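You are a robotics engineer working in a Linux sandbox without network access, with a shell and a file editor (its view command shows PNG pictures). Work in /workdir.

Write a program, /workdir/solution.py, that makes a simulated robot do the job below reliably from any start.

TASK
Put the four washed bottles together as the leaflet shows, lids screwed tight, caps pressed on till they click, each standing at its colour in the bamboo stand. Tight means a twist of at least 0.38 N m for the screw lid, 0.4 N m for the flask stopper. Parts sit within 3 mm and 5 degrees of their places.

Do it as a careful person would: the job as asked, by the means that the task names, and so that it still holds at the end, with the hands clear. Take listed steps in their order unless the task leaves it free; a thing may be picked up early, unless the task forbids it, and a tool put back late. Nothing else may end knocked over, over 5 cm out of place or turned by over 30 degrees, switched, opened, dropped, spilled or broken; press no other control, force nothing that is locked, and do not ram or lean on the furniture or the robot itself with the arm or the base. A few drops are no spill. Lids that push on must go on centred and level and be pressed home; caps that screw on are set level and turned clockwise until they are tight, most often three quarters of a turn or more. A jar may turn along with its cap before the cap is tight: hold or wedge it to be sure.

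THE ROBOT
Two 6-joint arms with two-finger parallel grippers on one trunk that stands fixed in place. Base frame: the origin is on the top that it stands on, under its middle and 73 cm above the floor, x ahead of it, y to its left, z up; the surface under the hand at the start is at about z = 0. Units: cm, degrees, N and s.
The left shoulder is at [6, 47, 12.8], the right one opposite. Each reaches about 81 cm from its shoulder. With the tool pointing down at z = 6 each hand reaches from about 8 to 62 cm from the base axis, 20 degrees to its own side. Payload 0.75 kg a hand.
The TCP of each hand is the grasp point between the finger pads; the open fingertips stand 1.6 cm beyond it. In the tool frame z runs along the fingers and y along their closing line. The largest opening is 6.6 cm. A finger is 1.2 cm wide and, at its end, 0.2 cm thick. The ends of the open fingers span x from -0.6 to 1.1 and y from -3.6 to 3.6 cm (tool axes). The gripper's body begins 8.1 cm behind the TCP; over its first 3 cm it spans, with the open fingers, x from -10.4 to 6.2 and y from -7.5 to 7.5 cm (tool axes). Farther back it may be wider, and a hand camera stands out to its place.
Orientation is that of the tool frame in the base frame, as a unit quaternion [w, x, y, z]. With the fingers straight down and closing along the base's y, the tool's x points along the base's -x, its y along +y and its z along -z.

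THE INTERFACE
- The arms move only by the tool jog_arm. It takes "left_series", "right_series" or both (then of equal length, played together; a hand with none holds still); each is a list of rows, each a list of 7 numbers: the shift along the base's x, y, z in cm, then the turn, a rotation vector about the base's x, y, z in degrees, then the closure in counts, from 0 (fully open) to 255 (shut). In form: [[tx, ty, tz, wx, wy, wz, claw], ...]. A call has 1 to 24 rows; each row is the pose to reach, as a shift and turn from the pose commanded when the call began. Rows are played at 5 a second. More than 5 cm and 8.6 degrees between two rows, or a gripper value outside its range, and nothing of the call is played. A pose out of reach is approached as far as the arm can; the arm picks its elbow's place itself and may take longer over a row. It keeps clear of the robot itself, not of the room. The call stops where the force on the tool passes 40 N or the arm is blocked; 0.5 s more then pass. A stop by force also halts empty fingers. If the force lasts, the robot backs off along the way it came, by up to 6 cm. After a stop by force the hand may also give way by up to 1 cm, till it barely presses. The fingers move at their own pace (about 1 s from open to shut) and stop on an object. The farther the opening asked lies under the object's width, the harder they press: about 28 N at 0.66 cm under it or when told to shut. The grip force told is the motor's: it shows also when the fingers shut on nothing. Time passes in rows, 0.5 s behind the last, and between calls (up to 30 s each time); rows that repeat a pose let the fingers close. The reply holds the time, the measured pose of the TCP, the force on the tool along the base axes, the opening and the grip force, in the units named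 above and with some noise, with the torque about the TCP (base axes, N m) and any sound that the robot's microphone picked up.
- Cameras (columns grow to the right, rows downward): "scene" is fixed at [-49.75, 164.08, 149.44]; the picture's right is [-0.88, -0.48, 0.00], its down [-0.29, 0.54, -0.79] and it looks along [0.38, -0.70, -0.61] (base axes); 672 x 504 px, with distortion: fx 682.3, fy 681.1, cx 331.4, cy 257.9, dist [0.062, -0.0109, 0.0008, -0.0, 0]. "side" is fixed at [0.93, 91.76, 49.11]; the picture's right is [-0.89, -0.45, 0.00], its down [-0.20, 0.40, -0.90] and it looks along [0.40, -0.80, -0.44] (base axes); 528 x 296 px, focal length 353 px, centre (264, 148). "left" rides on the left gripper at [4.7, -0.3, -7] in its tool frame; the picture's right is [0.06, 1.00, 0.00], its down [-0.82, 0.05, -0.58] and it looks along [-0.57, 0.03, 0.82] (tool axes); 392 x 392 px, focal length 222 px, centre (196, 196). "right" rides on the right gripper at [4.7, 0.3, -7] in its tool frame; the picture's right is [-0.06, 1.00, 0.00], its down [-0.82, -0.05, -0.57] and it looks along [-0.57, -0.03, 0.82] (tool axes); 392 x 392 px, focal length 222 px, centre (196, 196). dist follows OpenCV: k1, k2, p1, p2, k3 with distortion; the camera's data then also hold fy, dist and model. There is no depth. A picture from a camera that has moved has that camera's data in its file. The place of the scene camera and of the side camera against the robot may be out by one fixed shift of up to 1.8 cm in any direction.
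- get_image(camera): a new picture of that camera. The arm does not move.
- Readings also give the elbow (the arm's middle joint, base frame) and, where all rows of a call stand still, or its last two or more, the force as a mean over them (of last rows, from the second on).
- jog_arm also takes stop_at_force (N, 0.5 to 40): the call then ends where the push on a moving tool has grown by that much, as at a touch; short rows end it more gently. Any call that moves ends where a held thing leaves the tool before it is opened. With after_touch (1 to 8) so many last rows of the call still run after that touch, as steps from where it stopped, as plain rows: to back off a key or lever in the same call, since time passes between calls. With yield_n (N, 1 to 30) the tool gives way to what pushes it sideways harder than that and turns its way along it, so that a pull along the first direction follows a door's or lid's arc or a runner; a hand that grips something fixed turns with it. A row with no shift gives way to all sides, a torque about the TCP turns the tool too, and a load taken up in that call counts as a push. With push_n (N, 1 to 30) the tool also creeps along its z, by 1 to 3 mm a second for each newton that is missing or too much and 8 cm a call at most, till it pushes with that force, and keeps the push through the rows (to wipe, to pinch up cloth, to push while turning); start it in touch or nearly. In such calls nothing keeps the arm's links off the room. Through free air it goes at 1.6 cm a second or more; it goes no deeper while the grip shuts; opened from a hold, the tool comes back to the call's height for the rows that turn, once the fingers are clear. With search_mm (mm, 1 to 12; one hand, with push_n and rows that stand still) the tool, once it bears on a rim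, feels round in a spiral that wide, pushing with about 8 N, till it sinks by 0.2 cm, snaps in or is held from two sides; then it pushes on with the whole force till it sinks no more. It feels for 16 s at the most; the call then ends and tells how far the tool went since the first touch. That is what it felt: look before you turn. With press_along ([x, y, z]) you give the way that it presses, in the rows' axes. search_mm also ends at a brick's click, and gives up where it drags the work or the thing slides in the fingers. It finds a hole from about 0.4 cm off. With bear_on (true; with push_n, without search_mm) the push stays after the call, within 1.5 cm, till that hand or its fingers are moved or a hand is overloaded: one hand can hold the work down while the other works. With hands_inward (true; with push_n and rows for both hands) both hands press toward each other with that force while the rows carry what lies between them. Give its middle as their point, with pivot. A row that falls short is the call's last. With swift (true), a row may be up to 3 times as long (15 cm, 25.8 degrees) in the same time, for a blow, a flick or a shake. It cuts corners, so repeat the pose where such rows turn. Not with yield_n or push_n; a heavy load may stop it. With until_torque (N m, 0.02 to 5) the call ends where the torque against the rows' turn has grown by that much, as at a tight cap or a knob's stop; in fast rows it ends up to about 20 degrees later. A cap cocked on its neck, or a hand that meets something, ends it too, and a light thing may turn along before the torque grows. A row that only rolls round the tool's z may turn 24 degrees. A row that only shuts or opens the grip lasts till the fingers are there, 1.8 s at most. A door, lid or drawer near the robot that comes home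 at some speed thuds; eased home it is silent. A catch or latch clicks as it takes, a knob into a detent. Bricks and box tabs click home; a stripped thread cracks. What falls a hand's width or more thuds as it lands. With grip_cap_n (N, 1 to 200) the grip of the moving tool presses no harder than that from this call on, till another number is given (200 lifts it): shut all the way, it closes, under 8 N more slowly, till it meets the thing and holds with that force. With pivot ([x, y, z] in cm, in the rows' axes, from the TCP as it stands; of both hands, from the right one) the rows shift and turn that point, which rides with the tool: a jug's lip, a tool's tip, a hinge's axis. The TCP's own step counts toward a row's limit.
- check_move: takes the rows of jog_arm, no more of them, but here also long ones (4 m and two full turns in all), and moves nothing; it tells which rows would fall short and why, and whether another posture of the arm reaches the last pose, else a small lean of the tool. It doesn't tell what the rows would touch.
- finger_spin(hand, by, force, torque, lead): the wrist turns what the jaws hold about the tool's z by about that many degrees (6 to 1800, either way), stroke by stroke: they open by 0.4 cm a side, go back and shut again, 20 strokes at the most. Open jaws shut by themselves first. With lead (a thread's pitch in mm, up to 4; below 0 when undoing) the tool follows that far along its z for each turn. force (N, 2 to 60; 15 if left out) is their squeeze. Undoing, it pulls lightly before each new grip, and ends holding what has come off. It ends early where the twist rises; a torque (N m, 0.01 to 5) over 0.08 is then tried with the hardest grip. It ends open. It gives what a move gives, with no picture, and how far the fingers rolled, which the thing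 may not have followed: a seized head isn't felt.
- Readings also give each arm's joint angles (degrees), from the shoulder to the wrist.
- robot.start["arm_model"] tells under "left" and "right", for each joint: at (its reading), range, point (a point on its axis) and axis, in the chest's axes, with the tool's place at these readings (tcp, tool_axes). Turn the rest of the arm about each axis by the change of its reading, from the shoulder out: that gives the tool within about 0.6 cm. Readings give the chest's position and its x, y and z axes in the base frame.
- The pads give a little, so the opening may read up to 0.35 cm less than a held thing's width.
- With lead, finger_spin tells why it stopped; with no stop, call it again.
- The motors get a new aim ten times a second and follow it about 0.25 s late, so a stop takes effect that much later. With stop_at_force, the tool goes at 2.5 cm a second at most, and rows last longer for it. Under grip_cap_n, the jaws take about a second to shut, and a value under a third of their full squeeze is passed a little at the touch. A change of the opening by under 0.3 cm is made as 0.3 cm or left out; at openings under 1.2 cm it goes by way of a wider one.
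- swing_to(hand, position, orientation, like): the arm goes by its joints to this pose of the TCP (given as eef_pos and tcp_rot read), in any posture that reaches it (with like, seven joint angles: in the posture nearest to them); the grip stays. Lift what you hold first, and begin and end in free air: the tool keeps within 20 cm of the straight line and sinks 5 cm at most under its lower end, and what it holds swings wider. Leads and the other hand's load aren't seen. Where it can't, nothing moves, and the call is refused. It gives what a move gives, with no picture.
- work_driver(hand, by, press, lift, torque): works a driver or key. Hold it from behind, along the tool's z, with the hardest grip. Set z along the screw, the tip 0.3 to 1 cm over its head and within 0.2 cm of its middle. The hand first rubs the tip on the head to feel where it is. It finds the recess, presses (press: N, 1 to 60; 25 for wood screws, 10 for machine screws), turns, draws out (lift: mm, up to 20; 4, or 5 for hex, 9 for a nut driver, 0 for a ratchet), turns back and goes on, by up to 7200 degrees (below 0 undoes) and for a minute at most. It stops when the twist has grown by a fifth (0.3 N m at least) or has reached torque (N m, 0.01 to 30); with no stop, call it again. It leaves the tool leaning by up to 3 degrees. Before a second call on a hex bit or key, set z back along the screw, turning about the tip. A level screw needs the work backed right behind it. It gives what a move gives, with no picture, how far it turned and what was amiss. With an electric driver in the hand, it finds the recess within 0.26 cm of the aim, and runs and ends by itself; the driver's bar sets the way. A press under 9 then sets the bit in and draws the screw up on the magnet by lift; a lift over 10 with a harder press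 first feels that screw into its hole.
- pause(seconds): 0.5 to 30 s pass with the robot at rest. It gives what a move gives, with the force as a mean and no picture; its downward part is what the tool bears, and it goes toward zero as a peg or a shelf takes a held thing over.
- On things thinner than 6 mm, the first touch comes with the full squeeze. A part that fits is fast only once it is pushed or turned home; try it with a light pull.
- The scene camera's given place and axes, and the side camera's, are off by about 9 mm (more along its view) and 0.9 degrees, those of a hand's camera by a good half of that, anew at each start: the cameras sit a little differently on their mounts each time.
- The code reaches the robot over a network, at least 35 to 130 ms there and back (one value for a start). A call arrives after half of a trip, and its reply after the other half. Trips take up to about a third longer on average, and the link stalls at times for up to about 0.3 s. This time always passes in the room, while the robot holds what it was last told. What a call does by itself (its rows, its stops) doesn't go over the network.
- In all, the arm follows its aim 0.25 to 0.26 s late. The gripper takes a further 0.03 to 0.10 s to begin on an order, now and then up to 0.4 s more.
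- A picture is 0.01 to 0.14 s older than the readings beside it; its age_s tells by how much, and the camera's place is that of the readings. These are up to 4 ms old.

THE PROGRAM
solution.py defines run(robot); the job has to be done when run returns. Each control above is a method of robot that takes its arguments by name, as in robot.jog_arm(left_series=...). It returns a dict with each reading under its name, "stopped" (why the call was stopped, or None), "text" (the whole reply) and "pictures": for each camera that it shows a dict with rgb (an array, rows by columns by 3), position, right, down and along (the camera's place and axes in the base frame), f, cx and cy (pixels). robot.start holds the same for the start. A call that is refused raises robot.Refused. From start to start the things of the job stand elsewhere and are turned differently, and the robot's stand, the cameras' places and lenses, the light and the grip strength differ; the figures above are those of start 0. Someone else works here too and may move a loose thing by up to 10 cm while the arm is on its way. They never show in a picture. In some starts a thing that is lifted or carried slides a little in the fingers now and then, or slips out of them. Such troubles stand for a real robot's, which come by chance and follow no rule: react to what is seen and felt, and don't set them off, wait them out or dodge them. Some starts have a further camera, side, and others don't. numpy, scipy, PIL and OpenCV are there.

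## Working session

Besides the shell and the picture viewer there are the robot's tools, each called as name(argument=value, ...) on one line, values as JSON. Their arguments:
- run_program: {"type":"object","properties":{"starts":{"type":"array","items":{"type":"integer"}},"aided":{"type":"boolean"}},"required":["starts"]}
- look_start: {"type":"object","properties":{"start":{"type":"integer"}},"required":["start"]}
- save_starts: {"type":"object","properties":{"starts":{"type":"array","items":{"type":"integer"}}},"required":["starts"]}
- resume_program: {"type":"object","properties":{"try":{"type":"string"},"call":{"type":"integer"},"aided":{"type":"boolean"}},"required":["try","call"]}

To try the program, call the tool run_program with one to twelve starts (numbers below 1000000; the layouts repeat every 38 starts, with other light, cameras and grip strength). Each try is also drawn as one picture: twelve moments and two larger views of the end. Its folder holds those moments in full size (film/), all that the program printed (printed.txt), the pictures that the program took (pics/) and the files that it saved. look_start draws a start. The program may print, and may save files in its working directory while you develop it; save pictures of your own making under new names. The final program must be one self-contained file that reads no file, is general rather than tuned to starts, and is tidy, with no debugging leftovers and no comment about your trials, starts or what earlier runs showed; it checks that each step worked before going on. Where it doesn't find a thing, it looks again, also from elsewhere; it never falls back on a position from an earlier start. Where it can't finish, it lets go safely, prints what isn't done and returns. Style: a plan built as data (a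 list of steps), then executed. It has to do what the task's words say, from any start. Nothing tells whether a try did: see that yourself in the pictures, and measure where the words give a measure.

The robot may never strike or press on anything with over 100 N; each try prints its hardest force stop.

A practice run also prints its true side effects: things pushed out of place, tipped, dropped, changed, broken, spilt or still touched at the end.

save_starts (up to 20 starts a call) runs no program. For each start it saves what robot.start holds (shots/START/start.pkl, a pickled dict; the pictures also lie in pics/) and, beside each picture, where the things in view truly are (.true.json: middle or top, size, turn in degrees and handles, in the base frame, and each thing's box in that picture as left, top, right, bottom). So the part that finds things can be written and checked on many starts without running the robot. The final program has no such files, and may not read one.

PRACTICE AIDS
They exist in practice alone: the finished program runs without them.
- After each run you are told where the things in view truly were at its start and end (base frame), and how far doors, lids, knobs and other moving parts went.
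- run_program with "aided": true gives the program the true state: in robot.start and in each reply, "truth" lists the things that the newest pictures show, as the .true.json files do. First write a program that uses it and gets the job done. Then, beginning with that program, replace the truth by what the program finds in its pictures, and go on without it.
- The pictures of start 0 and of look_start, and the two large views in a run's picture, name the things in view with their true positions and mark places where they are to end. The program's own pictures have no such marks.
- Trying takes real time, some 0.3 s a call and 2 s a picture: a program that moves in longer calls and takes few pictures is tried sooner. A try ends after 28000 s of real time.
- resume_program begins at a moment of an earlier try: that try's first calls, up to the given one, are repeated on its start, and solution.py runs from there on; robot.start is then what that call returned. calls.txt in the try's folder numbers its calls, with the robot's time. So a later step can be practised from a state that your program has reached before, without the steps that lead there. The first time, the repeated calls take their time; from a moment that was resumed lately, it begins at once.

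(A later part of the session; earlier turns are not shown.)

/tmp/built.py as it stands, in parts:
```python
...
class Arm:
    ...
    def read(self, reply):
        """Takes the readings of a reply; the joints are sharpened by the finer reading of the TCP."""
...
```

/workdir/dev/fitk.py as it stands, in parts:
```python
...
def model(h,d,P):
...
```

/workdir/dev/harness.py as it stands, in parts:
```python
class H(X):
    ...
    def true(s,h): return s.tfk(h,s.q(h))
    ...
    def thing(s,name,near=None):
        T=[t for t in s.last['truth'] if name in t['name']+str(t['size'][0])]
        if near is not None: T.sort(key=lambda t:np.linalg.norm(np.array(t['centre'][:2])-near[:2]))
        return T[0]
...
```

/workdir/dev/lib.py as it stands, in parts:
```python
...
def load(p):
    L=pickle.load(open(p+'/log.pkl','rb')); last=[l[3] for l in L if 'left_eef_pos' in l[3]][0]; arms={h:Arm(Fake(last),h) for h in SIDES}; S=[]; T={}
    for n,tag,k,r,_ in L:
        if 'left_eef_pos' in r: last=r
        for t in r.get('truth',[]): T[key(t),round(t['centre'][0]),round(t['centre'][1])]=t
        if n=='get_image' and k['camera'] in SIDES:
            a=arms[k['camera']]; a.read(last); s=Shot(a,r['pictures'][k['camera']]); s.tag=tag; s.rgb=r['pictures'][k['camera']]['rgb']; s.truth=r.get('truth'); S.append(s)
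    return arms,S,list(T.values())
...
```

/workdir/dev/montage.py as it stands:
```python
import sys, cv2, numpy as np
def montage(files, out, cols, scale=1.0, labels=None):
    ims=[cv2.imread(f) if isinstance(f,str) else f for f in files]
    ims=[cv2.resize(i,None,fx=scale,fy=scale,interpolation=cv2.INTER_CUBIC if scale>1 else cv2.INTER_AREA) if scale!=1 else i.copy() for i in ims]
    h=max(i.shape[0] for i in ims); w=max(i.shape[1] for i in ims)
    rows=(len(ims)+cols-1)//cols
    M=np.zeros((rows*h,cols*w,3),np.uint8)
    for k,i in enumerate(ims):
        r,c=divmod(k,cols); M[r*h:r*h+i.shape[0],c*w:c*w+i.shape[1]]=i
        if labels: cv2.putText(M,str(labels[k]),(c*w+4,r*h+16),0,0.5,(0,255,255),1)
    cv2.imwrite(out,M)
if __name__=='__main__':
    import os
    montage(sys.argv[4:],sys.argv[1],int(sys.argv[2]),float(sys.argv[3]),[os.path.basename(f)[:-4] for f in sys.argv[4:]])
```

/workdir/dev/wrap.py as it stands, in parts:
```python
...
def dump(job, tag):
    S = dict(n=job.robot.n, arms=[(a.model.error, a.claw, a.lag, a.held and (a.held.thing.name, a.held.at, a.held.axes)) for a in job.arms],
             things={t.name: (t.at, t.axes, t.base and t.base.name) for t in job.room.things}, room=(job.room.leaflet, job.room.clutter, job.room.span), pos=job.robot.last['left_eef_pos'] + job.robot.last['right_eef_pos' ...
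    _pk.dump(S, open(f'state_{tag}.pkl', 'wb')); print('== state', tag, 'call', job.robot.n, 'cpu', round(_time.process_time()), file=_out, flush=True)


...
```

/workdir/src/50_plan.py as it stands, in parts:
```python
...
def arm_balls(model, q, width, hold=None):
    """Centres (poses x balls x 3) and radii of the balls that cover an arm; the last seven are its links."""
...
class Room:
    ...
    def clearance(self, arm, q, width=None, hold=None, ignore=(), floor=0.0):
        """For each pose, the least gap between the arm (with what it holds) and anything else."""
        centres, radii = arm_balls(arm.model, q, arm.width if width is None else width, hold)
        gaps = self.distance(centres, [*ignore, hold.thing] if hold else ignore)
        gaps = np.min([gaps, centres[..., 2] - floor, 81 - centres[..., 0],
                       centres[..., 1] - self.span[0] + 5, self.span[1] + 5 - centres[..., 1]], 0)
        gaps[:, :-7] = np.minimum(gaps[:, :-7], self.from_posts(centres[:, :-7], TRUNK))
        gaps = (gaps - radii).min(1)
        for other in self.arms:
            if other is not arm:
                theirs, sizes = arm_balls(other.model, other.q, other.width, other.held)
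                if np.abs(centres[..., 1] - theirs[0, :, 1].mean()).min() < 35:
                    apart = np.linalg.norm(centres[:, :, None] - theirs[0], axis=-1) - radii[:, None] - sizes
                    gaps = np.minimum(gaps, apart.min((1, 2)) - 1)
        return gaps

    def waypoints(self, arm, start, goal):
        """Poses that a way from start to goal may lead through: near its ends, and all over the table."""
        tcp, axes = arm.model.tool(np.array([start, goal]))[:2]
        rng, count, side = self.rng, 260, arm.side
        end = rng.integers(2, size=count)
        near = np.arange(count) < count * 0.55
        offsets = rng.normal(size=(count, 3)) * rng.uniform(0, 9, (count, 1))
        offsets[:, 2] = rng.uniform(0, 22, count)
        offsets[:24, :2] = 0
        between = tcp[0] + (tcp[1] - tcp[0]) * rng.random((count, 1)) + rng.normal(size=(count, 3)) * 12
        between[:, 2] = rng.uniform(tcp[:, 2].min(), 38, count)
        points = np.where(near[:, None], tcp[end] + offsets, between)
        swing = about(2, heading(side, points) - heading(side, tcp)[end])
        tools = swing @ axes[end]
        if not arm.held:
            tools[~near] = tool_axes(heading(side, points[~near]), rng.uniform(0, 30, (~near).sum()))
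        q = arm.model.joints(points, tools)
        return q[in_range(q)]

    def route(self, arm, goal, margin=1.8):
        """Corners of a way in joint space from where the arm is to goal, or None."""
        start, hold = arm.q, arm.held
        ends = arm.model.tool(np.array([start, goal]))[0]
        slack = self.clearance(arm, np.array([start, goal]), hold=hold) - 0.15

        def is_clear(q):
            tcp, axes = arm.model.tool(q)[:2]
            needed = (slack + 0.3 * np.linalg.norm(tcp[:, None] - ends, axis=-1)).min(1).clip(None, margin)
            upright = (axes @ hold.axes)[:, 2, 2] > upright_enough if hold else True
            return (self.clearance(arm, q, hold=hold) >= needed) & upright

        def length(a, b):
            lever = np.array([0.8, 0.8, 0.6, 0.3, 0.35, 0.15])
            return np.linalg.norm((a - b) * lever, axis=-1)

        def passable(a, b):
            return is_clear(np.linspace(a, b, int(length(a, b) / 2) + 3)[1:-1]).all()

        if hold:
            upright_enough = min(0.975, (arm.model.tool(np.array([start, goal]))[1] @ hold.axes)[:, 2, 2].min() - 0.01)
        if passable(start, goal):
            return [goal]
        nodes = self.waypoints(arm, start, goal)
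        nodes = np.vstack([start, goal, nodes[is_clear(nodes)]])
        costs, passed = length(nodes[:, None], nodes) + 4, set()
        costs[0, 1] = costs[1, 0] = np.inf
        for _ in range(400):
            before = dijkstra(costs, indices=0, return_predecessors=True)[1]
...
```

```bash
cd /workdir; cat src/60_eyes.py src/70_hands.py
```

```text
# --------------------------------------------------------------------------- looking round

# Hand poses as (heading inwards, distance from the shoulder, height, tilt) from which the table is searched.
PARKED = (0, 18, 33, 0)
FIRST_LOOKS = [(-14, 19, 33, -3), (18, 19, 33, -3), (50, 19, 33, -3), (85, 22, 33, -3), (62, 40, 32, 5), (32, 40, 32, 5),
               (0, 40, 32, 5)]
MORE_LOOKS = [(-20, 30, 30, 0), (14, 47, 31, 10), (16, 30, 27, -8), (46, 30, 27, -8), (75, 32, 27, -5), (78, 46, 29, 8),
              (105, 24, 33, -3), (68, 16, 30, -8), (-40, 17, 32, -5)]
# Tool tilt, turn and roll for the looks at the stand that calibrate the wrist.
STAND_LOOKS = [(15, 0, 0), (10, 0, 45), (25, -35, 0), (38, -12, -15), (25, 25, 30)]


class Trouble(Exception):
    """A step did not go as it should."""


class Workplace:
    """The two arms and the table as far as it is known, with safe moves and ways to look at things."""

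    def __init__(self, robot):
        self.robot = robot
        self.arms = [Arm(robot, side) for side in SIDES]
        self.stand = Thing("stand", "wood", StandShape())
        self.parts = {name: Thing(name, colour, shape) for name, (colour, shape) in PARTS.items()}
        self.room = Room(self.arms, [self.stand, *self.parts.values()])
        self.rng = np.random.default_rng(0)

    def note(self, *words):
        """For what is worth knowing about a step."""

    @staticmethod
    def polar(arm, inward, distance, height, tilt):
        yaw = SIDES[arm.side] * inward
        return arm.model.joints(SHOULDER[arm.side] * [1, 1, 0] + about(2, yaw) @ [distance, 0, height], tool_axes(yaw, tilt))

    @staticmethod
    def aimed(arm, target, yaw, tilt, roll, height):
        """Joints from which the camera has target well in view, or None."""
        for more in range(0, 40, 5):
            axes = tool_axes(yaw, tilt + more, roll)
            ray, lens = axes @ about(1, -13) @ UP, axes @ arm.model.lens
            q = arm.model.joints(target + ray * (height + lens[2] - target[2]) / ray[2] - lens, axes)
            if in_range(q) and q[2] > 35:
                return q
        return None

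    def check(self, arm):
        if arm.held and arm.width < arm.held.thing.shape.width - 0.8:
            raise Trouble(f"the {arm.held.thing.name} slipped out of the fingers")
        if arm.stopped:
            raise Trouble(f"the {arm.side} arm was stopped: {arm.stopped}")

    def go(self, arm, q):
        """Takes an arm round everything to these joint readings, with the other one out of its way."""
        for other in self.arms:
            if other is not arm and np.abs(other.q - self.polar(other, *PARKED)).max() > 5:
                self.travel(other, self.polar(other, *PARKED))
        self.travel(arm, q)

    def travel(self, arm, q):
        for margin in (1.8, 1.8, 1.2, 0.8):
            corners = self.room.route(arm, q, margin)
            if corners:
                arm.follow(corners, 3.4 if margin > 1.5 else 2.0)
                return self.check(arm)
        raise Trouble(f"no free way for the {arm.side} arm")

    def look(self, arm):
        shot = Shot(arm, self.robot.get_image(camera=arm.side)["pictures"][arm.side])
        if arm.held:
            arm.held.carry(*arm.model.tool(shot.q)[:2])
        return shot

    def tour(self, arm, poses):
        """Pictures from these poses, all of them high above the table."""
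        shots = []
        for q in poses:
            if q is not None and in_range(q):
                arm.follow([q])
                self.check(arm)
                shots.append(self.look(arm))
        return shots

    def survey(self):
        """Calibrates both arms on the stand, then finds the leaflet and all the parts."""
        for arm in self.arms:
            offset = arm.pose()[0] - SHOULDER[arm.side]
            inward = SIDES[arm.side] * heading(arm.side, arm.pose()[0])
            arm.follow([self.polar(arm, inward, min(math.hypot(*offset[:2]), 30), 33, 0), self.polar(arm, *PARKED)])
        shots = [shot for arm in self.arms for shot in self.calibrate(arm)]
        cloud = point_cloud(shots)
        self.room.leaflet = find_leaflet(cloud, self.stand, self.rng)
        if self.room.leaflet is None:
            self.room.leaflet = self.stand.at + [9, 0, 0], np.eye(3)
        self.search(shots, self.room.free_places([36, 0], 85, 1.0))
        adjust(shots, self.room.standing(), (4, 2.5, 1.5))
        self.search(shots, self.room.free_places([36, 0], 85, 1.0))
        self.search_table(MORE_LOOKS)
        self.room.add_clutter(cloud)

    def calibrate(self, arm):
        shots, fitted, sign = self.tour(arm, [self.polar(arm, *pose) for pose in FIRST_LOOKS]), [], SIDES[arm.side]
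        fit_mount(shots[:6])

        def learn(pictures):
            for shot in pictures:
                shot.eye, shot.axes = arm.model.camera(shot.q)
                if spot_stand(shot, self.stand, 3 if len(fitted) < 2 else 1.5, self.rng):
                    fitted.append(shot)
                    fit_arms(self.stand_shots + fitted, self.stand)

        if self.stand.at is None:
            self.stand_shots = []
        learn(sorted(shots, key=lambda shot: -(shot.tint("wood") * shot.free).sum())[:3])
        if not fitted:
            shots += self.tour(arm, [self.polar(arm, *pose) for pose in MORE_LOOKS[2:6]])
            learn(shots[-4:])
        if self.stand.at is None:
            raise Trouble("the stand was not found")
        middle = self.stand.top() - [0, 3 * sign, 0]
        nearer = self.tour(arm, [self.aimed(arm, middle, heading(arm.side, middle) + sign * turn, tilt, sign * roll, 29)
                                 for tilt, turn, roll in STAND_LOOKS])
        arm.follow([self.polar(arm, *PARKED)])
        learn(nearer)
        self.stand_shots += [shot for shot in fitted if shot.stray < 8]
        adjust(self.stand_shots, [self.stand], (2, 1.5))
        for shot in shots + nearer:
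            if shot not in self.stand_shots:
                shot.eye, shot.axes = arm.model.camera(shot.q)
        return shots + nearer

    def missing(self):
        return [part for part in self.parts.values() if part.at is None]

    def search(self, shots, places):
        """Looks in these pictures for the parts whose place is not known, the larger ones first."""
        if not self.missing():
            return
        bodies = self.room.bodies()
        views = [(shot, unexplained(shot, bodies)) for shot in shots]
        for part in self.missing():
            place, quality = best_place(views, part, places, self.room.standing())
            self.note("search", part.name, place, quality)
            if quality > 0.27:
                part.at, part.axes = place, np.eye(3)
                views = [(shot, mask & unexplained(shot, [hull_points(part)])) for shot, mask in views]
                places = places[np.linalg.norm(places - place, axis=1) > part.shape.radius + 1.5]
                self.room.span = min(self.room.span[0], place[1] - 6), max(self.room.span[1], place[1] + 6)

    def search_table(self, poses):
        for arm in self.arms:
            if self.missing():
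                self.go(arm, self.polar(arm, *PARKED))
                self.search(self.tour(arm, [self.polar(arm, *pose) for pose in poses]), self.room.free_places([36, 0], 85, 1.0))

    def find_again(self, arm, part, near):
        """Searches for a part that is not where it was: round that place first, then everywhere."""
        part.at, part.base, shots = None, None, []
        for turn, height in ((0, 25), (35, 27), (-35, 27)):
            q = self.aimed(arm, near * [1, 1, 0] + 3 * UP, heading(arm.side, near) + turn, 0, 0, height)
            if q is not None and self.room.clearance(arm, q)[0] > 1.5:
                self.go(arm, q)
                shots.append(self.look(arm))
                self.search(shots, self.room.free_places(near, 16, 0.7))
            if part.at is not None:
                return
        self.search_table(FIRST_LOOKS)
        self.search_table(MORE_LOOKS)

    def rack(self):
        """The stand and all that is in it."""
        return [self.stand] + [part for part in self.parts.values() if part.base]

    def measure(self, shot, thing, span):
        """Corrects the place of a standing thing, and of what is joined to it. False if it is not seen there."""
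        others = [other for other in self.room.things if other.at is not None and other is not thing]
        probe = Thing(thing.name, thing.colour, thing.shape, thing.at.copy(), thing.axes)
        match = lock(shot, probe, others, span)
        freedom = np.diag([0.3, 0.3, 0.2, 0, 0, 1.0])[[0, 1, 2, 5] if thing is self.stand else [0, 1, 2]]
        count, share, _ = fit([shot], probe, others, freedom, reaches=(3, 2, 1.5))
        self.note("measure", thing.name, probe.at - thing.at, match, count, share, shot, probe)
        if match < 0.22 or count < 12 or share < 0.35:
            return False
        step, pivot = difference(probe.at, probe.axes, thing.at, thing.axes), thing.at.copy()
        for member in self.rack() if thing in self.rack() else [thing]:
            member.shift(step, pivot)
        return True

    def measure_held(self, arm, shot):
        """Corrects how the held thing sits in the fingers, also where it has slid or swung."""
        thing, (tcp, tool) = arm.held.thing, arm.model.tool(shot.q)[:2]
        across, pivot = unit(np.cross(tool[:, 1], UP)), tcp + tool @ TIP
        freedom = [[*across * 0.25, 0, 0, 0], [*tool[:, 1] * 0.08, 0, 0, 0], [0, 0, 0.25, 0, 0, 0],
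                   [0, 0, 0, *tool[:, 1] * 2.5], [0, 0, 0, *across * 0.7]]
        best = None
        for sunk, swung in ((0, 0), (0.3, 0), (0.6, 0), (0, 6), (0, -6), (0.3, 12), (0.3, -12), (1.0, 0)):
            probe = Thing(thing.name, thing.colour, thing.shape, thing.at, thing.axes)
            probe.shift(np.r_[-sunk * UP, swung * tool[:, 1]], pivot)
            lock(shot, probe, [], 0.3)
            count, share, _ = fit([shot], probe, [], freedom, pivot, (4, 3, 2, 1.5))
            if best is None or share > best[0] + 0.04:
                best = share, probe, count
            if best[0] > 0.9 * arm.held.share:
                break
        share, probe, count = best
        self.note("held", thing.name, (probe.at - thing.at) @ tool, spin_of(probe.axes @ thing.axes.T) @ tool, count, share, shot, probe)
        if share > 0.35:
            thing.at, thing.axes = probe.at, probe.axes
            arm.held = Hold.of(thing, tcp, tool, share)
# --------------------------------------------------------------------------- taking and carrying

TILTS = np.array([0, 8, 16, 24, 32, 40, 47])
TURNS = np.array([0, 15, -15, 30, -30, 45, -45, 60, -60, 75, -75, 90, -90, 120, -120])
HOVER = 5.0
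DOWN = [0.0, 0.0, -1.0]


def grip_point(shape, tilt):
    """Where the point between the pads lies in a thing that is taken with this tilt."""
    return np.multiply.outer(shape.grip + 0.3 * np.cos(np.radians(tilt)) + 0.5 * np.sin(np.radians(tilt)), UP)


def opening(shape):
    return min(OPEN, shape.width + 2.2)


def way_out(axes):
    """The direction in which open fingers leave a thing: between straight up and back along the tool."""
    return unit(UP - axes[..., 2])


class Carrier(Workplace):
    """Takes parts from the table, and passes them from one arm to the other by a free spot."""

    def grips(self, arm, part, foot, rise, ignore=()):
        """For each tilt, the cost and the axes of the best tool pose for a part that stands at foot.

        The part must also be able to rise from there by so much.
        """
        shape, ignore = part.shape, [part, *ignore]
        tilt, turn = (grid.ravel() for grid in np.meshgrid(TILTS, TURNS, indexing="ij"))
        axes = tool_axes(heading(arm.side, foot) + turn, tilt)
        tcp = foot + grip_point(shape, tilt) - axes @ TIP
        lifts = [0 * axes[:, 2], HOVER / 2 * way_out(axes), HOVER * way_out(axes), rise * UP]
        q = np.array([arm.model.joints(tcp + lift, axes) for lift in lifts])
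        good = in_range(q).all(0) & (np.abs(q - q[0]).max((0, 2)) < 60) & (q[..., 2] > 30).all(0)
        costs = np.full(len(tilt), np.inf)
        if good.any():
            q = q[:, good]
            gap = self.room.clearance(arm, q.reshape(-1, 6), opening(shape), ignore=ignore, floor=-1.5).reshape(4, -1).min(0)
            costs[good] = (np.abs(tilt[good] - 8) / 14 + np.abs(turn[good]) / 70 + np.abs(q[0, :, 3]) / 40
                           + np.maximum(55 - q[..., 2].min(0), 0) / 7 + np.maximum(20 - np.abs(q[..., 4]).min(0), 0) / 10
                           + np.maximum(2 - gap, 0) ** 2 + np.where(gap < 0.2, np.inf, 0))
        best = costs.reshape(len(TILTS), -1).argmin(1) + np.arange(len(TILTS)) * len(TURNS)
        return costs[best], axes[best]

    def carry_plan(self, part, foot, rise, ignore):
        """How to get a part to foot: an arm, its axes at the part and at the end, and a spot if it ends only halfway."""
        takes = [self.grips(arm, part, part.at, 3) for arm in self.arms]
        leaves = [self.grips(arm, part, foot, rise, ignore) for arm in self.arms]
        costs = np.array([take[0] + leave[0] for take, leave in zip(takes, leaves)])
        k, tilt = np.unravel_index(costs.argmin(), costs.shape)
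        best = costs.min(), self.arms[k], takes[k][1][tilt], leaves[k][1][tilt], None
        for cost, spot in self.spots(part) if best[0] > 9 else ():
            between = [self.grips(arm, part, spot, 3) for arm in self.arms]
            costs = np.array([take[0] + stop[0] for take, stop in zip(takes, between)])
            cost += 3 + costs.min() + min((stop[0] + leave[0]).min() for stop, leave in zip(between, leaves))
            if cost < best[0]:
                k, tilt = np.unravel_index(costs.argmin(), costs.shape)
                best = cost, self.arms[k], takes[k][1][tilt], between[k][1][tilt], spot
        self.note("plan", part.name, best[0], best[1].side, lean(best[2]), best[4])
        if best[0] == np.inf:
            raise Trouble(f"the {part.name} cannot be reached")
        return best[1:]

    def spots(self, part):
        """Free spots on the table, with a cost, where a part may be set down to be taken anew."""
        places = self.room.free_places([24, 0], 26, 1.0, [part])
        away = np.max([np.linalg.norm(places[:, :2] - shoulder[:2], axis=1) for shoulder in SHOULDER.values()], 0)
        room = np.minimum(self.room.distance(places + UP, [part]), self.room.from_posts(places, TRUNK) - 2) - part.shape.radius
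        costs = np.maximum(4.5 - room, 0) ** 2 / 2 + np.maximum(away - 52, 0) / 6 + np.where(room < 1.3, np.inf, 0)
        spots = []
        while len(spots) < 7 and costs.min() < np.inf:
            spots.append((costs.min(), places[costs.argmin()]))
            costs[np.linalg.norm(places - spots[-1][1], axis=1) < 4.5] = np.inf
        return spots

    def joints_for(self, arm, point, goal, axes):
        return arm.model.refine(arm.model.joints(goal - axes @ point, axes), point, goal, axes)

    def take(self, arm, part, axes):
        """Grips a part that stands on the table and lifts it. False if it was not where it was thought to be."""
        shape, inside = part.shape, grip_point(part.shape, lean(axes))
        if abs(arm.width - opening(shape)) > 0.3:
            arm.set_width(opening(shape))
        self.go(arm, self.joints_for(arm, TIP, part.at + inside + HOVER * way_out(axes), axes))
        if not self.measure(self.look(arm), part, 1.4):
            self.find_again(arm, part, part.at)
            return False
        arm.reach(TIP, part.at + inside + (shape.height - shape.grip + 0.5).clip(0, 3) * way_out(axes), axes)
        arm.settle(TIP, part.at + inside + (shape.height - shape.grip + 0.5).clip(0, 3) * way_out(axes), axes, 0.2, 0.4, 3)
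        arm.reach(TIP, part.at + inside, axes, 1.2)
        for _ in range(3):
            self.check(arm)
            arm.settle(TIP, part.at + inside, axes, 0.12, 0.12, 4)
            if not self.measure(self.look(arm), part, 0.5):
                self.withdraw(arm)
                self.find_again(arm, part, part.at)
                return False
            tcp, tool = arm.pose()
            if np.abs(part.at + inside - tcp - tool @ TIP).max() < 0.17:
                break
        arm.set_width(0)
        tcp, tool = arm.pose()
        self.note("gripped", part.name, arm.width, shape.width, (part.at + inside - tcp - tool @ TIP) @ tool)
        if abs(arm.width - shape.width + 0.1) > 0.7:
            raise Trouble(f"the fingers missed the {part.name}")
        arm.held = Hold.of(part, tcp, tool)
        arm.held.at[1] -= (arm.held.at + arm.held.axes @ inside)[1]
        arm.reach(TIP, tcp + tool @ TIP + 3 * UP, axes, 1.5)
        self.check(arm)
        self.measure_held(arm, self.look(arm))
        return True

    def withdraw(self, arm, distance=HOVER):
        tcp, tool = arm.pose()
        arm.reach(TIP, tcp + tool @ TIP + distance * way_out(tool), tool, 1.5)

    def let_go(self, arm):
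        part = arm.held.thing
        arm.held.carry(*arm.pose())
        arm.set_width(opening(part.shape))
        arm.held = None
        self.withdraw(arm)

    def press(self, arm, force, rows=2, **options):
        arm.play([arm.q] * rows, push_n=force, press_along=DOWN, **options)
        self.check(arm)
        if arm.held:
            arm.held.carry(*arm.pose())

    def set_down(self, arm, spot, axes):
        """Stands the held part on the table."""
        part = arm.held.thing
        self.go(arm, self.joints_for(arm, arm.held.at, spot + 3 * UP, arm.held.upright(axes)))
        self.measure_held(arm, self.look(arm))
        arm.reach(arm.held.at, spot + 0.3 * UP, arm.held.upright(axes), 1.2)
        self.press(arm, 2)
        self.note("set down", part.name, part.at, lean(part.axes))
        self.let_go(arm)
        part.at, part.axes = part.at * [1, 1, 0], np.eye(3)
        if not self.measure(self.look(arm), part, 1.0):
            self.find_again(arm, part, spot)

    def fetch(self, part, foot, rise, ignore):
        """Gets a part into the hand that can put it at foot. Returns that arm and its axes there."""
        for _ in range(7):
            if part.at is None:
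                raise Trouble(f"the {part.name} was not found")
            arm, taking, leaving, spot = self.carry_plan(part, foot, rise, ignore)
            if self.take(arm, part, taking):
                if spot is None:
                    return arm, leaving
                self.set_down(arm, spot, leaving)
        raise Trouble(f"the {part.name} could not be taken")
```

```bash
cd /workdir; cat src/80_job.py; cat dev/wrap.py; cat /tmp/e.py; cat dev/mk.sh
```

```text
# --------------------------------------------------------------------------- putting the bottles together

@dataclass(frozen=True)
class Step:
    action: str
    part: str
    base: str
    depth: float  # how far the part's foot ends under the top of its base


PLAN = [
    Step("stand", "infuser bottle", "stand", 2.6),
    Step("stand", "mixer bottle", "stand", 2.6),
    Step("stand", "tea flask", "stand", 2.6),
    Step("stand", "filter bottle", "stand", 2.6),
    Step("hang", "filter holder", "filter bottle", 7.0),
    Step("hang", "tea basket", "tea flask", 6.0),
    Step("sink", "wire ball", "mixer bottle", 14.6),
    Step("hang", "fruit basket", "infuser bottle", 8.5),
    Step("hang", "carbon filter", "filter holder", 3.6),
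    Step("hang", "strainer", "mixer bottle", 1.4),
    Step("hang", "pip sieve", "fruit basket", 0.9),
    Step("screw", "yellow lid", "filter bottle", 1.25),
    Step("screw", "stopper", "tea flask", 1.25),
    Step("screw", "blue lid", "mixer bottle", 1.25),
    Step("screw", "green lid", "infuser bottle", 1.25),
    Step("click", "yellow cap", "yellow lid", 1.5),
    Step("click", "red cup", "stopper", 3.0),
    Step("click", "blue cap", "blue lid", 1.5),
    Step("click", "green cap", "green lid", 1.5),
]


class Job(Carrier):
    """Carries out the steps of the plan."""

    def base_of(self, step):
        return self.parts.get(step.base, self.stand)

    def mouth(self, step):
        """The middle of the opening or spout that a step's part goes to."""
        if step.base == "stand":
            return self.stand.to_world(self.stand.shape.hole(self.parts[step.part].colour)) + step.depth * UP
        return self.parts[step.base].top()

    def stack(self, step):
        """What the part of a step comes to touch or pass closely."""
        if step.base == "stand":
            return []
        return [part for part in self.parts.values() if part.base and part.bottle() is self.parts[step.base].bottle()]

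    def headroom(self, step):
        return max([part.top()[2] - self.mouth(step)[2] for part in self.stack(step)] + [0])

    def vantage(self, arm, axes, above, base):
        """Joints near those that hold the part at above, from which the camera sees much of the base."""
        best, hold = (-np.inf, None), arm.held
        others = [thing for thing in self.room.things if thing.at is not None]
        for back, aside in [(back, aside) for back in (0, 3, 6, 9) for aside in (0, -3, 3, -6, 6)]:
            q = arm.model.joints(above + np.cross(axes[:, 1], UP) * -back + axes[:, 1] * aside - axes @ hold.at, axes)
            if in_range(q) and (back == aside == 0 or self.room.clearance(arm, q, hold=hold)[0] > 1.2):
                view = View(arm.model, q, arm.width)
                hold.carry(*arm.model.tool(q)[:2])
                points = visible_outline(view, base, others)[0]
                worth = min(np.exp(-(np.linalg.norm(points - above, axis=1) / 12) ** 2).sum(), 70) - 2.5 * math.hypot(back, aside)
                best = max(best, (worth, q), key=lambda item: item[0])
        if best[1] is None:
            raise Trouble(f"the {hold.thing.name} cannot be brought over the {base.name}")
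        return best[1]

    def present(self, step, lowest, gap):
        """Fetches the part and holds it upright, its foot gap over the middle of the mouth."""
        part, base = self.parts[step.part], self.base_of(step)
        sunk = self.stand.at[2]
        for member in self.rack():
            member.at = member.at - sunk * UP
        high = self.headroom(step) + 2.2
        arm, axes = self.fetch(part, self.mouth(step) - lowest * UP, lowest + high, self.stack(step))
        self.go(arm, self.vantage(arm, arm.held.upright(axes), self.mouth(step) + high * UP, base))
        shot = self.look(arm)
        self.measure_held(arm, shot)
        if not self.measure(shot, base, 1.2):
            raise Trouble(f"the {base.name} is not seen at its place")
        for height, pace in ((high - 1, 2.0), (gap, 1.0)):
            arm.reach(arm.held.at, self.mouth(step) + height * UP, arm.held.upright(axes), pace)
            arm.settle(arm.held.at, self.mouth(step) + height * UP, arm.held.upright(axes), 0.15, 0.3, 3)
            self.check(arm)
        shot = self.look(arm)
        self.measure_held(arm, shot)
        self.measure(shot, base, 0.3)
        arm.settle(arm.held.at, self.mouth(step) + gap * UP, arm.held.upright(axes), 0.07, 0.25, 5)
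        self.check(arm)
        return arm, arm.held.upright(axes)

    def lower(self, arm, step, axes, depth):
        """Lowers the held part's foot to this depth under the mouth; returns by how much it stays above that."""
        goal = self.mouth(step) - depth * UP
        arm.reach(arm.held.at, goal, axes, 0.8)
        self.check(arm)
        arm.held.carry(*arm.pose())
        self.note("lower", step.part, arm.held.thing.at - goal, arm.force)
        return arm.held.thing.at[2] - goal[2]

    def leave(self, arm, step):
        """Lets the part go, and takes it as part of the rack from now on."""
        part = arm.held.thing
        self.let_go(arm)
        part.base, part.axes = self.base_of(step), np.eye(3)
        part.at = self.mouth(step) - step.depth * UP

    def inspect(self, arm, step):
        shot, part, base = self.look(arm), self.parts[step.part], self.base_of(step)
        self.measure(shot, base, 0.6)
        others = [thing for thing in self.room.things if thing.at is not None and thing is not part]
        probe = Thing(part.name, part.colour, part.shape, part.at.copy())
        match = lock(shot, probe, others, 0.6)
        count, share, _ = fit([shot], probe, others, np.diag([.3, .3, .4, 3, 3, 0])[:5], probe.top(), (3, 2, 1.5))
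        self.note("inspect", part.name, probe.top() - part.top(), lean(probe.axes), match, count, share, shot, probe)

    def stand_bottle(self, step):
        arm, axes = self.present(step, step.depth, 0.6)
        if self.lower(arm, step, axes, 1.0) > 0.55:
            self.press(arm, 6, search_mm=6)
        self.lower(arm, step, axes, step.depth - 0.1)
        self.leave(arm, step)
        self.inspect(arm, step)

    def hang(self, step):
        arm, axes = self.present(step, step.depth, 0.5)
        self.lower(arm, step, axes, step.depth - 0.15)
        self.leave(arm, step)
        self.inspect(arm, step)

    def sink(self, step):
        arm, axes = self.present(step, 0.6, 0.4)
        self.lower(arm, step, axes, 0.6)
        self.leave(arm, step)

    def carry_out(self, step):
        {"stand": self.stand_bottle, "hang": self.hang, "sink": self.sink, "screw": self.screw, "click": self.click}[step.action](step)

    def screw(self, step):
        raise Trouble("not written")

    def click(self, step):
        raise Trouble("not written")


# ---- development wrapper
import pickle as _pk, time as _time, os as _os, traceback as _tb


class Rec:
    def __init__(s, robot, n=0):
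        s._r = robot; s.start = robot.start; s.Refused = robot.Refused; s.n = n; s.t = robot.start.get('t', 0); s.truth = None; s.last = robot.start; s.f = open('log.txt', 'w')
    def __getattr__(s, name):
        def call(**k):
            r = getattr(s._r, name)(**k); s.n += 1
            if 'truth' in r: s.truth = r['truth']
            if 't' in r:
                s.t = r['t']; s.last = r; h = 'right' if 'right_series' in k else 'left'
                extra = [l for l in r['text'].split('\n') if not re.match(r'(t:|left|right|chest|truth)', l) and l.strip()]
                s.f.write(f"{s.n} t{s.t} {name} {h} rows {len(k.get(h + '_series', []))} { {a: b for a, b in k.items() if 'series' not in a} } p {r[h + '_eef_pos']} F {r[h + '_contact_force']} T {r[h + '_torque']} w {r[h + '_gripper_width']} {r['stopped']} {' '.join(extra)[:300]}\n"); s.f.flush()
                if r['stopped'] or 'heard' in r['text']: print('   !', s.n, r['stopped'], ' '.join(extra)[:160], file=_out)
            return r
        return call


def _fmt(w):
    if isinstance(w, np.ndarray): return '[' + ' '.join(f'{x:.2f}' for x in w) + ']'
    if isinstance(w, (float, np.floating)): return f'{w:.2f}'
    return str(w)


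def _note(self, *words):
    if len(words) > 2 and isinstance(words[-2], Shot):
        shot, probe = words[-2:]; words = words[:-2]
        im = cv2.resize((255 * np.clip(shot.image[..., ::-1] * .75, 0, 1) ** .8).astype(np.uint8), None, fx=1.5, fy=1.5, interpolation=cv2.INTER_CUBIC)
        others = [] if words[0] == 'held' else [t for t in self.room.things if t.at is not None and t.name != probe.name]
        for u in shot.pixels(visible_outline(shot, probe, others)[0]): cv2.circle(im, tuple(((u + .5) * 1.5).astype(int)), 1, (255, 0, 255), -1)
        _os.makedirs('dbg', exist_ok=True); cv2.imwrite(f'dbg/{self.robot.n:04d}_{words[0]}.jpg', im[::-1, ::-1])
    print(f'{self.robot.n:4d} {self.robot.t:6.1f}', *map(_fmt, words), file=_out, flush=True)


Workplace.note = _note


def dump(job, tag):
    S = dict(n=job.robot.n, arms=[(a.model.error, a.claw, a.lag, a.held and (a.held.thing.name, a.held.at, a.held.axes)) for a in job.arms],
             things={t.name: (t.at, t.axes, t.base and t.base.name) for t in job.room.things}, room=(job.room.leaflet, job.room.clutter, job.room.span), pos=job.robot.last['left_eef_pos'] + job.robot.last['right_eef_pos'], t=job.robot.t)
    _pk.dump(S, open(f'state_{tag}.pkl', 'wb')); print('== state', tag, 'call', job.robot.n, 'cpu', round(_time.process_time()), file=_out, flush=True)


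def restore(job, S):
    T = {t.name: t for t in job.room.things}
    for n, (at, axes, base) in S['things'].items(): T[n].at, T[n].axes, T[n].base = at, axes, base and T[base]
    for a, (e, c, lag, held) in zip(job.arms, S['arms']):
        a.model.error, a.claw, a.lag, a.lag_known = e, c, lag, True
        if held: a.held = Hold(T[held[0]], held[1], held[2], .8)
    job.room.leaflet, job.room.clutter, job.room.span = S['room']


def dev_job(robot, state=None):
    global _out
    _out = open('notes.txt', 'w'); cv2.setNumThreads(1)
    if state:
        S = _pk.load(open(state, 'rb')); robot.start = robot.pause(seconds=.5); job = Job(Rec(robot, S['n'] + 1)); restore(job, S); return job
    return Job(Rec(robot))
def run(robot):
    job=dev_job(robot)
    try:
        job.survey(); dump(job,'00')
        for i,step in enumerate(PLAN[:11]):
            job.note('STEP',step.part); job.carry_out(step); dump(job,f'{i+1:02d}')
    except Exception: print(_tb.format_exc()[-600:])
cd /workdir; cat src/*.py dev/wrap.py /tmp/e.py > solution.py; python3 -m pyflakes solution.py 2>/dev/null | head; python3 -c "import ast;ast.parse(open('solution.py').read())"
```

```bash
cd /workdir; sed -n '144,168p' runs/019_start2/log.txt | cut -c1-330; ls runs/019_start2/dbg | tr '\n' ' '; echo; grep -n "STEP tea flask" -A40 runs/019_start7/notes.txt | cut -c1-160 | grep -E "plan|set down|STEP"
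```

```text
0054_measure.jpg 0058_measure.jpg 0061_held.jpg 0063_held.jpg 0063_measure.jpg 0069_held.jpg 0069_measure.jpg 0076_inspect.jpg 0076_measure.jpg 0079_measure.jpg 0082_measure.jpg 0085_held.jpg 0087_held.jpg 0087_measure.jpg 0093_held.jpg 0093_measure.jpg 0103_inspect.jpg 0103_measure.jpg 0106_measure.jpg 0111_measure.jpg 0114_held.jpg 0116_held.jpg 0121_measure.jpg 0123_measure.jpg 0126_measure.jpg 0129_held.jpg 0131_held.jpg 0131_measure.jpg 0135_held.jpg 0135_measure.jpg 0141_inspect.jpg 0141_measure.jpg 0144_measure.jpg 0147_measure.jpg 0150_held.jpg 0152_held.jpg 0152_measure.jpg 0157_held.jpg 0157_measure.jpg 0167_inspect.jpg 0167_measure.jpg 0170_measure.jpg 0173_measure.jpg 0176_held.jpg 0179_held.jpg 0184_measure.jpg 0186_measure.jpg 0190_measure.jpg 0193_held.jpg 0195_held.jpg 0195_measure.jpg 
54: 139  173.7 STEP tea flask
55- 139  173.7 plan tea flask 7.08 left 32.00 [20.00 -1.00 0.00]
61- 156  196.6 set down tea flask [19.95 -1.16 0.35] 0.20
63- 159  199.3 plan tea flask 9.20 left 32.00 [16.00 -13.00 0.00]
70- 173  211.7 set down tea flask [15.77 -13.14 0.23] 0.43
72- 176  214.4 plan tea flask 13.29 left 32.00 [28.00 0.00 0.00]
78- 190  228.0 set down tea flask [28.06 -0.15 0.31] 0.43
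80- 193  230.8 plan tea flask 7.10 left 24.00 [13.00 -9.00 0.00]
87- 207  244.7 set down tea flask [13.05 -9.26 0.30] 0.30
89- 210  247.3 plan tea flask 12.54 left 24.00 [28.00 0.00 0.00]
```

```bash
cd /workdir; d=runs/019_start2/dbg; python3 dev/montage.py /tmp/m.jpg 3 0.8 $d/0147_measure.jpg $d/0150_held.jpg $d/0152_held.jpg $d/0157_held.jpg $d/0157_measure.jpg $d/0167_inspect.jpg
```

```text
(no output)
```

View /tmp/m.jpg

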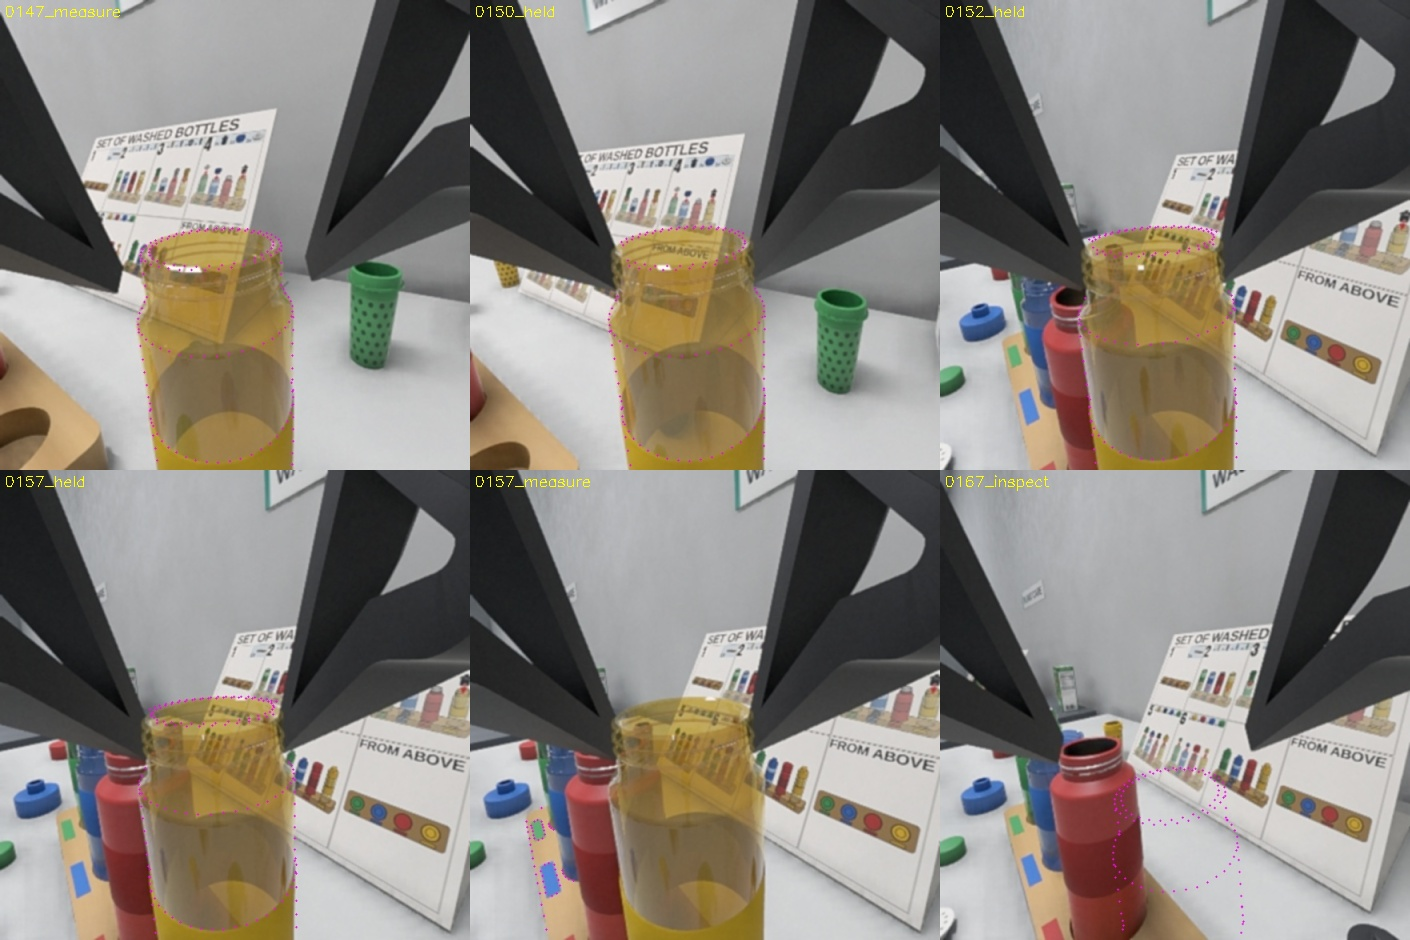

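```bash
cd /workdir; ls -la runs/019_start2 | head -30; wc runs/019_start2/log.txt; grep -E "^(15[0-9]|16[0-8]) " runs/019_start2/log.txt | cut -c1-400
```

```text
total 1480
drwxr-xr-x  5 agent agent    4096 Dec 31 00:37 .
drwxr-xr-x 35 agent agent    4096 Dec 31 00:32 ..
-rw-r--r--  1 agent agent    3846 Jan  1  1970 calls.txt
drwxr-xr-x  2 agent agent    4096 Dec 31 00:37 dbg
drwxr-xr-x  2 agent agent    4096 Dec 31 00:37 film
-rw-r--r--  1 agent agent 1325657 Jan  1  1970 film.png
-rw-r--r--  1 agent agent   14977 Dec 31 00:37 log.txt
-rw-r--r--  1 agent agent    6350 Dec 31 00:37 notes.txt
drwxr-xr-x  2 agent agent    4096 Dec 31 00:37 pics
-rw-r--r--  1 agent agent     601 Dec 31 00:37 printed.txt
-rw-r--r--  1 agent agent   91837 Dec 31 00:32 solution.py
-rw-r--r--  1 agent agent    7196 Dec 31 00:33 state_00.pkl
-rw-r--r--  1 agent agent    7197 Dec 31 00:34 state_01.pkl
-rw-r--r--  1 agent agent    7198 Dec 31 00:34 state_02.pkl
-rw-r--r--  1 agent agent    7199 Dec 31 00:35 state_03.pkl
-rw-r--r--  1 agent agent    7200 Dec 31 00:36 state_04.pkl
  133  2954 14977 runs/019_start2/log.txt
151 t208.0 jog_arm right rows 7 {} p [36.07, -10.01, 22.9] F [-3.1, -4.9, -2.6] T [0.17, -0.09, 0.0] w 4.47 None 
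153 t209.7 jog_arm right rows 4 {} p [36.16, -10.45, 21.7] F [4.0, 5.4, 0.8] T [-0.19, 0.12, -0.01] w 4.47 None 
154 t210.5 jog_arm right rows 1 {} p [36.16, -10.43, 21.65] F [2.3, 1.3, -0.6] T [-0.09, 0.1, -0.03] w 4.47 None 
155 t211.4 jog_arm right rows 1 {} p [36.02, -10.24, 21.75] F [-1.5, -3.0, -3.1] T [-0.05, 0.09, 0.01] w 4.47 None 
156 t212.5 jog_arm right rows 2 {} p [36.05, -10.18, 21.19] F [-0.6, 0.9, 2.9] T [-0.15, 0.2, 0.01] w 4.47 None 
158 t213.7 jog_arm right rows 1 {} p [36.1, -10.25, 21.14] F [-1.5, -3.4, -3.9] T [0.16, -0.1, 0.0] w 4.47 None 
159 t214.6 jog_arm right rows 1 {} p [36.09, -10.13, 21.24] F [-0.6, 1.2, -0.3] T [-0.15, 0.09, 0.04] w 4.47 None 
160 t215.5 jog_arm right rows 1 {} p [35.98, -10.19, 21.15] F [-0.1, -0.6, -2.0] T [0.2, -0.09, -0.05] w 4.47 None 
161 t216.3 jog_arm right rows 1 {} p [36.07, -10.19, 21.2] F [-0.1, 0.7, 0.1] T [-0.14, 0.14, 0.0] w 4.47 None 
162 t217.8 jog_arm right rows 4 {} p [36.26, -10.07, 20.7] F [1.0, 0.7, 14.5] T [-0.12, 0.37, 0.04] w 4.47 None 
163 t234.6 jog_arm right rows 2 {'push_n': 6, 'press_along': [0.0, 0.0, -1.0], 'search_mm': 6} p [36.22, -9.42, 20.68] F [-2.4, -4.8, 7.4] T [-0.12, -0.06, 0.01] w 4.45 None the right tool went since the first touch: [-0.06, 0.65, 0.01]
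164 t236.3 jog_arm right rows 5 {} p [36.46, -9.49, 20.64] F [0.7, 2.1, 31.2] T [-0.05, -0.13, -0.11] w 4.45 None 
165 t237.5 jog_arm right rows 1 {} p [36.06, -10.22, 16.64] F [0.5, 1.3, 1.3] T [0.14, -0.14, 0.0] w 6.55 None 
166 t239.2 jog_arm right rows 5 {} p [34.87, -11.34, 21.93] F [1.1, 0.7, -3.7] T [0.15, -0.11, -0.03] w 6.55 None 
168 t243.7 jog_arm right rows 15 {} p [23.84, -46.29, 33.57] F [1.5, 0.0, -3.4] T [-0.04, -0.21, -0.02] w 6.55 None 
```

```bash
cd /workdir; python3 - <<'E'
import re
p='src/50_plan.py'; s=open(p).read()
old=s[s.index("        gaps = (gaps - radii).min(1)\n"):s.index("    def waypoints")]
new='''        return (gaps - radii).min(1)

    def apart(self, arm, q):
        """For each pose, the least gap to the other arm."""
        other = self.arms[1 - self.arms.index(arm)]
        centres, radii = arm_balls(arm.model, q, arm.width, arm.held)
        theirs, sizes = arm_balls(other.model, other.q, other.width, other.held)
        if np.abs(centres[..., 1] - theirs[0, :, 1].mean()).min() > 35:
            return np.full(len(centres), 99.0)
        return (np.linalg.norm(centres[:, :, None] - theirs[0], axis=-1) - radii[:, None] - sizes).min((1, 2)) - 1

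'''
s=s.replace(old,new)
s=s.replace('''        slack = self.clearance(arm, np.array([start, goal]), hold=hold) - 0.15

        def is_clear(q):
''','''
        def gaps(q):
            return np.minimum(self.clearance(arm, q, hold=hold), self.apart(arm, q))

        def is_clear(q):
''').replace("return (self.clearance(arm, q, hold=hold) >= needed) & upright","return (gaps(q) >= needed) & upright")
s=s.replace('''        if hold:
            upright_enough''','''        slack = gaps(np.array([start, goal])) - 0.15
        if hold:
            upright_enough''').replace("the least gap between the arm (with what it holds) and anything else.","the least gap between the arm (with what it holds) and the room.")
open(p,'w').write(s)
p='dev/wrap.py'; s=open(p).read()
s=s.replace('''im[::-1, ::-1])
''','''im[::-1, ::-1])
        arm = [a for a in self.arms if a.model is shot.model][0]
        _pk.dump(dict(n=self.robot.n, side=arm.side, q=shot.q, width=shot.width, error=arm.model.error, name=probe.name, held=arm.held and (arm.held.thing.name, arm.held.at, arm.held.axes, arm.held.share),
                      things={t.name: (t.at, t.axes, t.base and t.base.name) for t in self.room.things}, truth=self.robot.truth), open(f'dbg/{self.robot.n:04d}_{words[0]}.pkl', 'wb'))
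        words += (_true(self, probe),)
''').replace('''def _note(self''','''def _true(job, probe):
    return ''


def _note(self''')
open(p,'w').write(s)
E
ls runs/019_start2/pics | head -5; df -h /workdir | tail -1; python3 - <<'E'
import json,glob
f=sorted(glob.glob('/workdir/shots/2/pics/*scene*.true.json')+glob.glob('/workdir/shots/2/*scene*.true.json'))[0]
t=json.load(open(f)); t=t if isinstance(t,list) else t
print(str(t)[:1500])
E
```

```text
000_left.json
000_left.png
000_right.json
000_right.png
000_scene.json
/dev/vda        252G  2.2G   80G   3% /
{'time_s': 0.0, 'things': [{'name': 'bamboo bottle stand', 'centre': [37.2, 3.9, 1.7], 'size': [37.0, 9.4, 3.4], 'yaw': -94.0, 'tilt': 0, 'foot_top_z': [0.0, 3.4], 'box': [231, 204, 395, 356]}, {'name': 'infuser bottle', 'centre': [67.8, 33.7, 8.0], 'size': [5.6, 5.6, 16.0], 'yaw': -96.0, 'tilt': 0, 'foot_top_z': [0.0, 16.0], 'box': [289, 59, 315, 130]}, {'name': 'fruit basket', 'centre': [59.9, -28.4, 4.9], 'size': [4.7, 4.7, 9.7], 'yaw': 108.0, 'tilt': 0, 'foot_top_z': [0.0, 9.7], 'box': [521, 266, 540, 301]}, {'name': 'pip sieve', 'centre': [25.5, 11.2, 1.3], 'size': [4.2, 4.2, 2.5], 'yaw': 95.0, 'tilt': 0, 'foot_top_z': [0.0, 2.5], 'box': [230, 285, 252, 305]}, {'name': 'mixer bottle', 'centre': [42.1, -36.3, 7.5], 'size': [5.8, 5.8, 15.0], 'yaw': -22.0, 'tilt': 0, 'foot_top_z': [0.0, 15.0], 'box': [518, 350, 541, 392]}, {'name': 'wire mixing ball', 'centre': [20.8, 18.7, 1.8], 'size': [3.8, 3.8, 3.6], 'yaw': 79.0, 'tilt': 0, 'foot_top_z': [0.0, 3.6], 'box': [185, 276, 206, 296]}, {'name': 'strainer', 'centre': [29.5, -34.8, 1.3], 'size': [4.9, 4.9, 2.6], 'yaw': 176.0, 'tilt': 0, 'foot_top_z': [0.0, 2.6], 'box': [436, 427, 466, 458]}, {'name': 'tea flask', 'centre': [20.1, 38.6, 8.3], 'size': [5.8, 5.8, 16.5],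 'yaw': -157.0, 'tilt': 0, 'foot_top_z': [0.0, 16.5], 'box': [88, 176, 143, 247]}, {'name': 'tea basket', 'centre': [47.2, 29.3, 3.6], 'size': [4.1, 4.1, 7.2], 'yaw': -90.0, 'tilt': 0, 'foot_top_z': [0.0, 7.2], 'box': [249, 163, 262, 188]}, {'name': 'filter bottle', 
```

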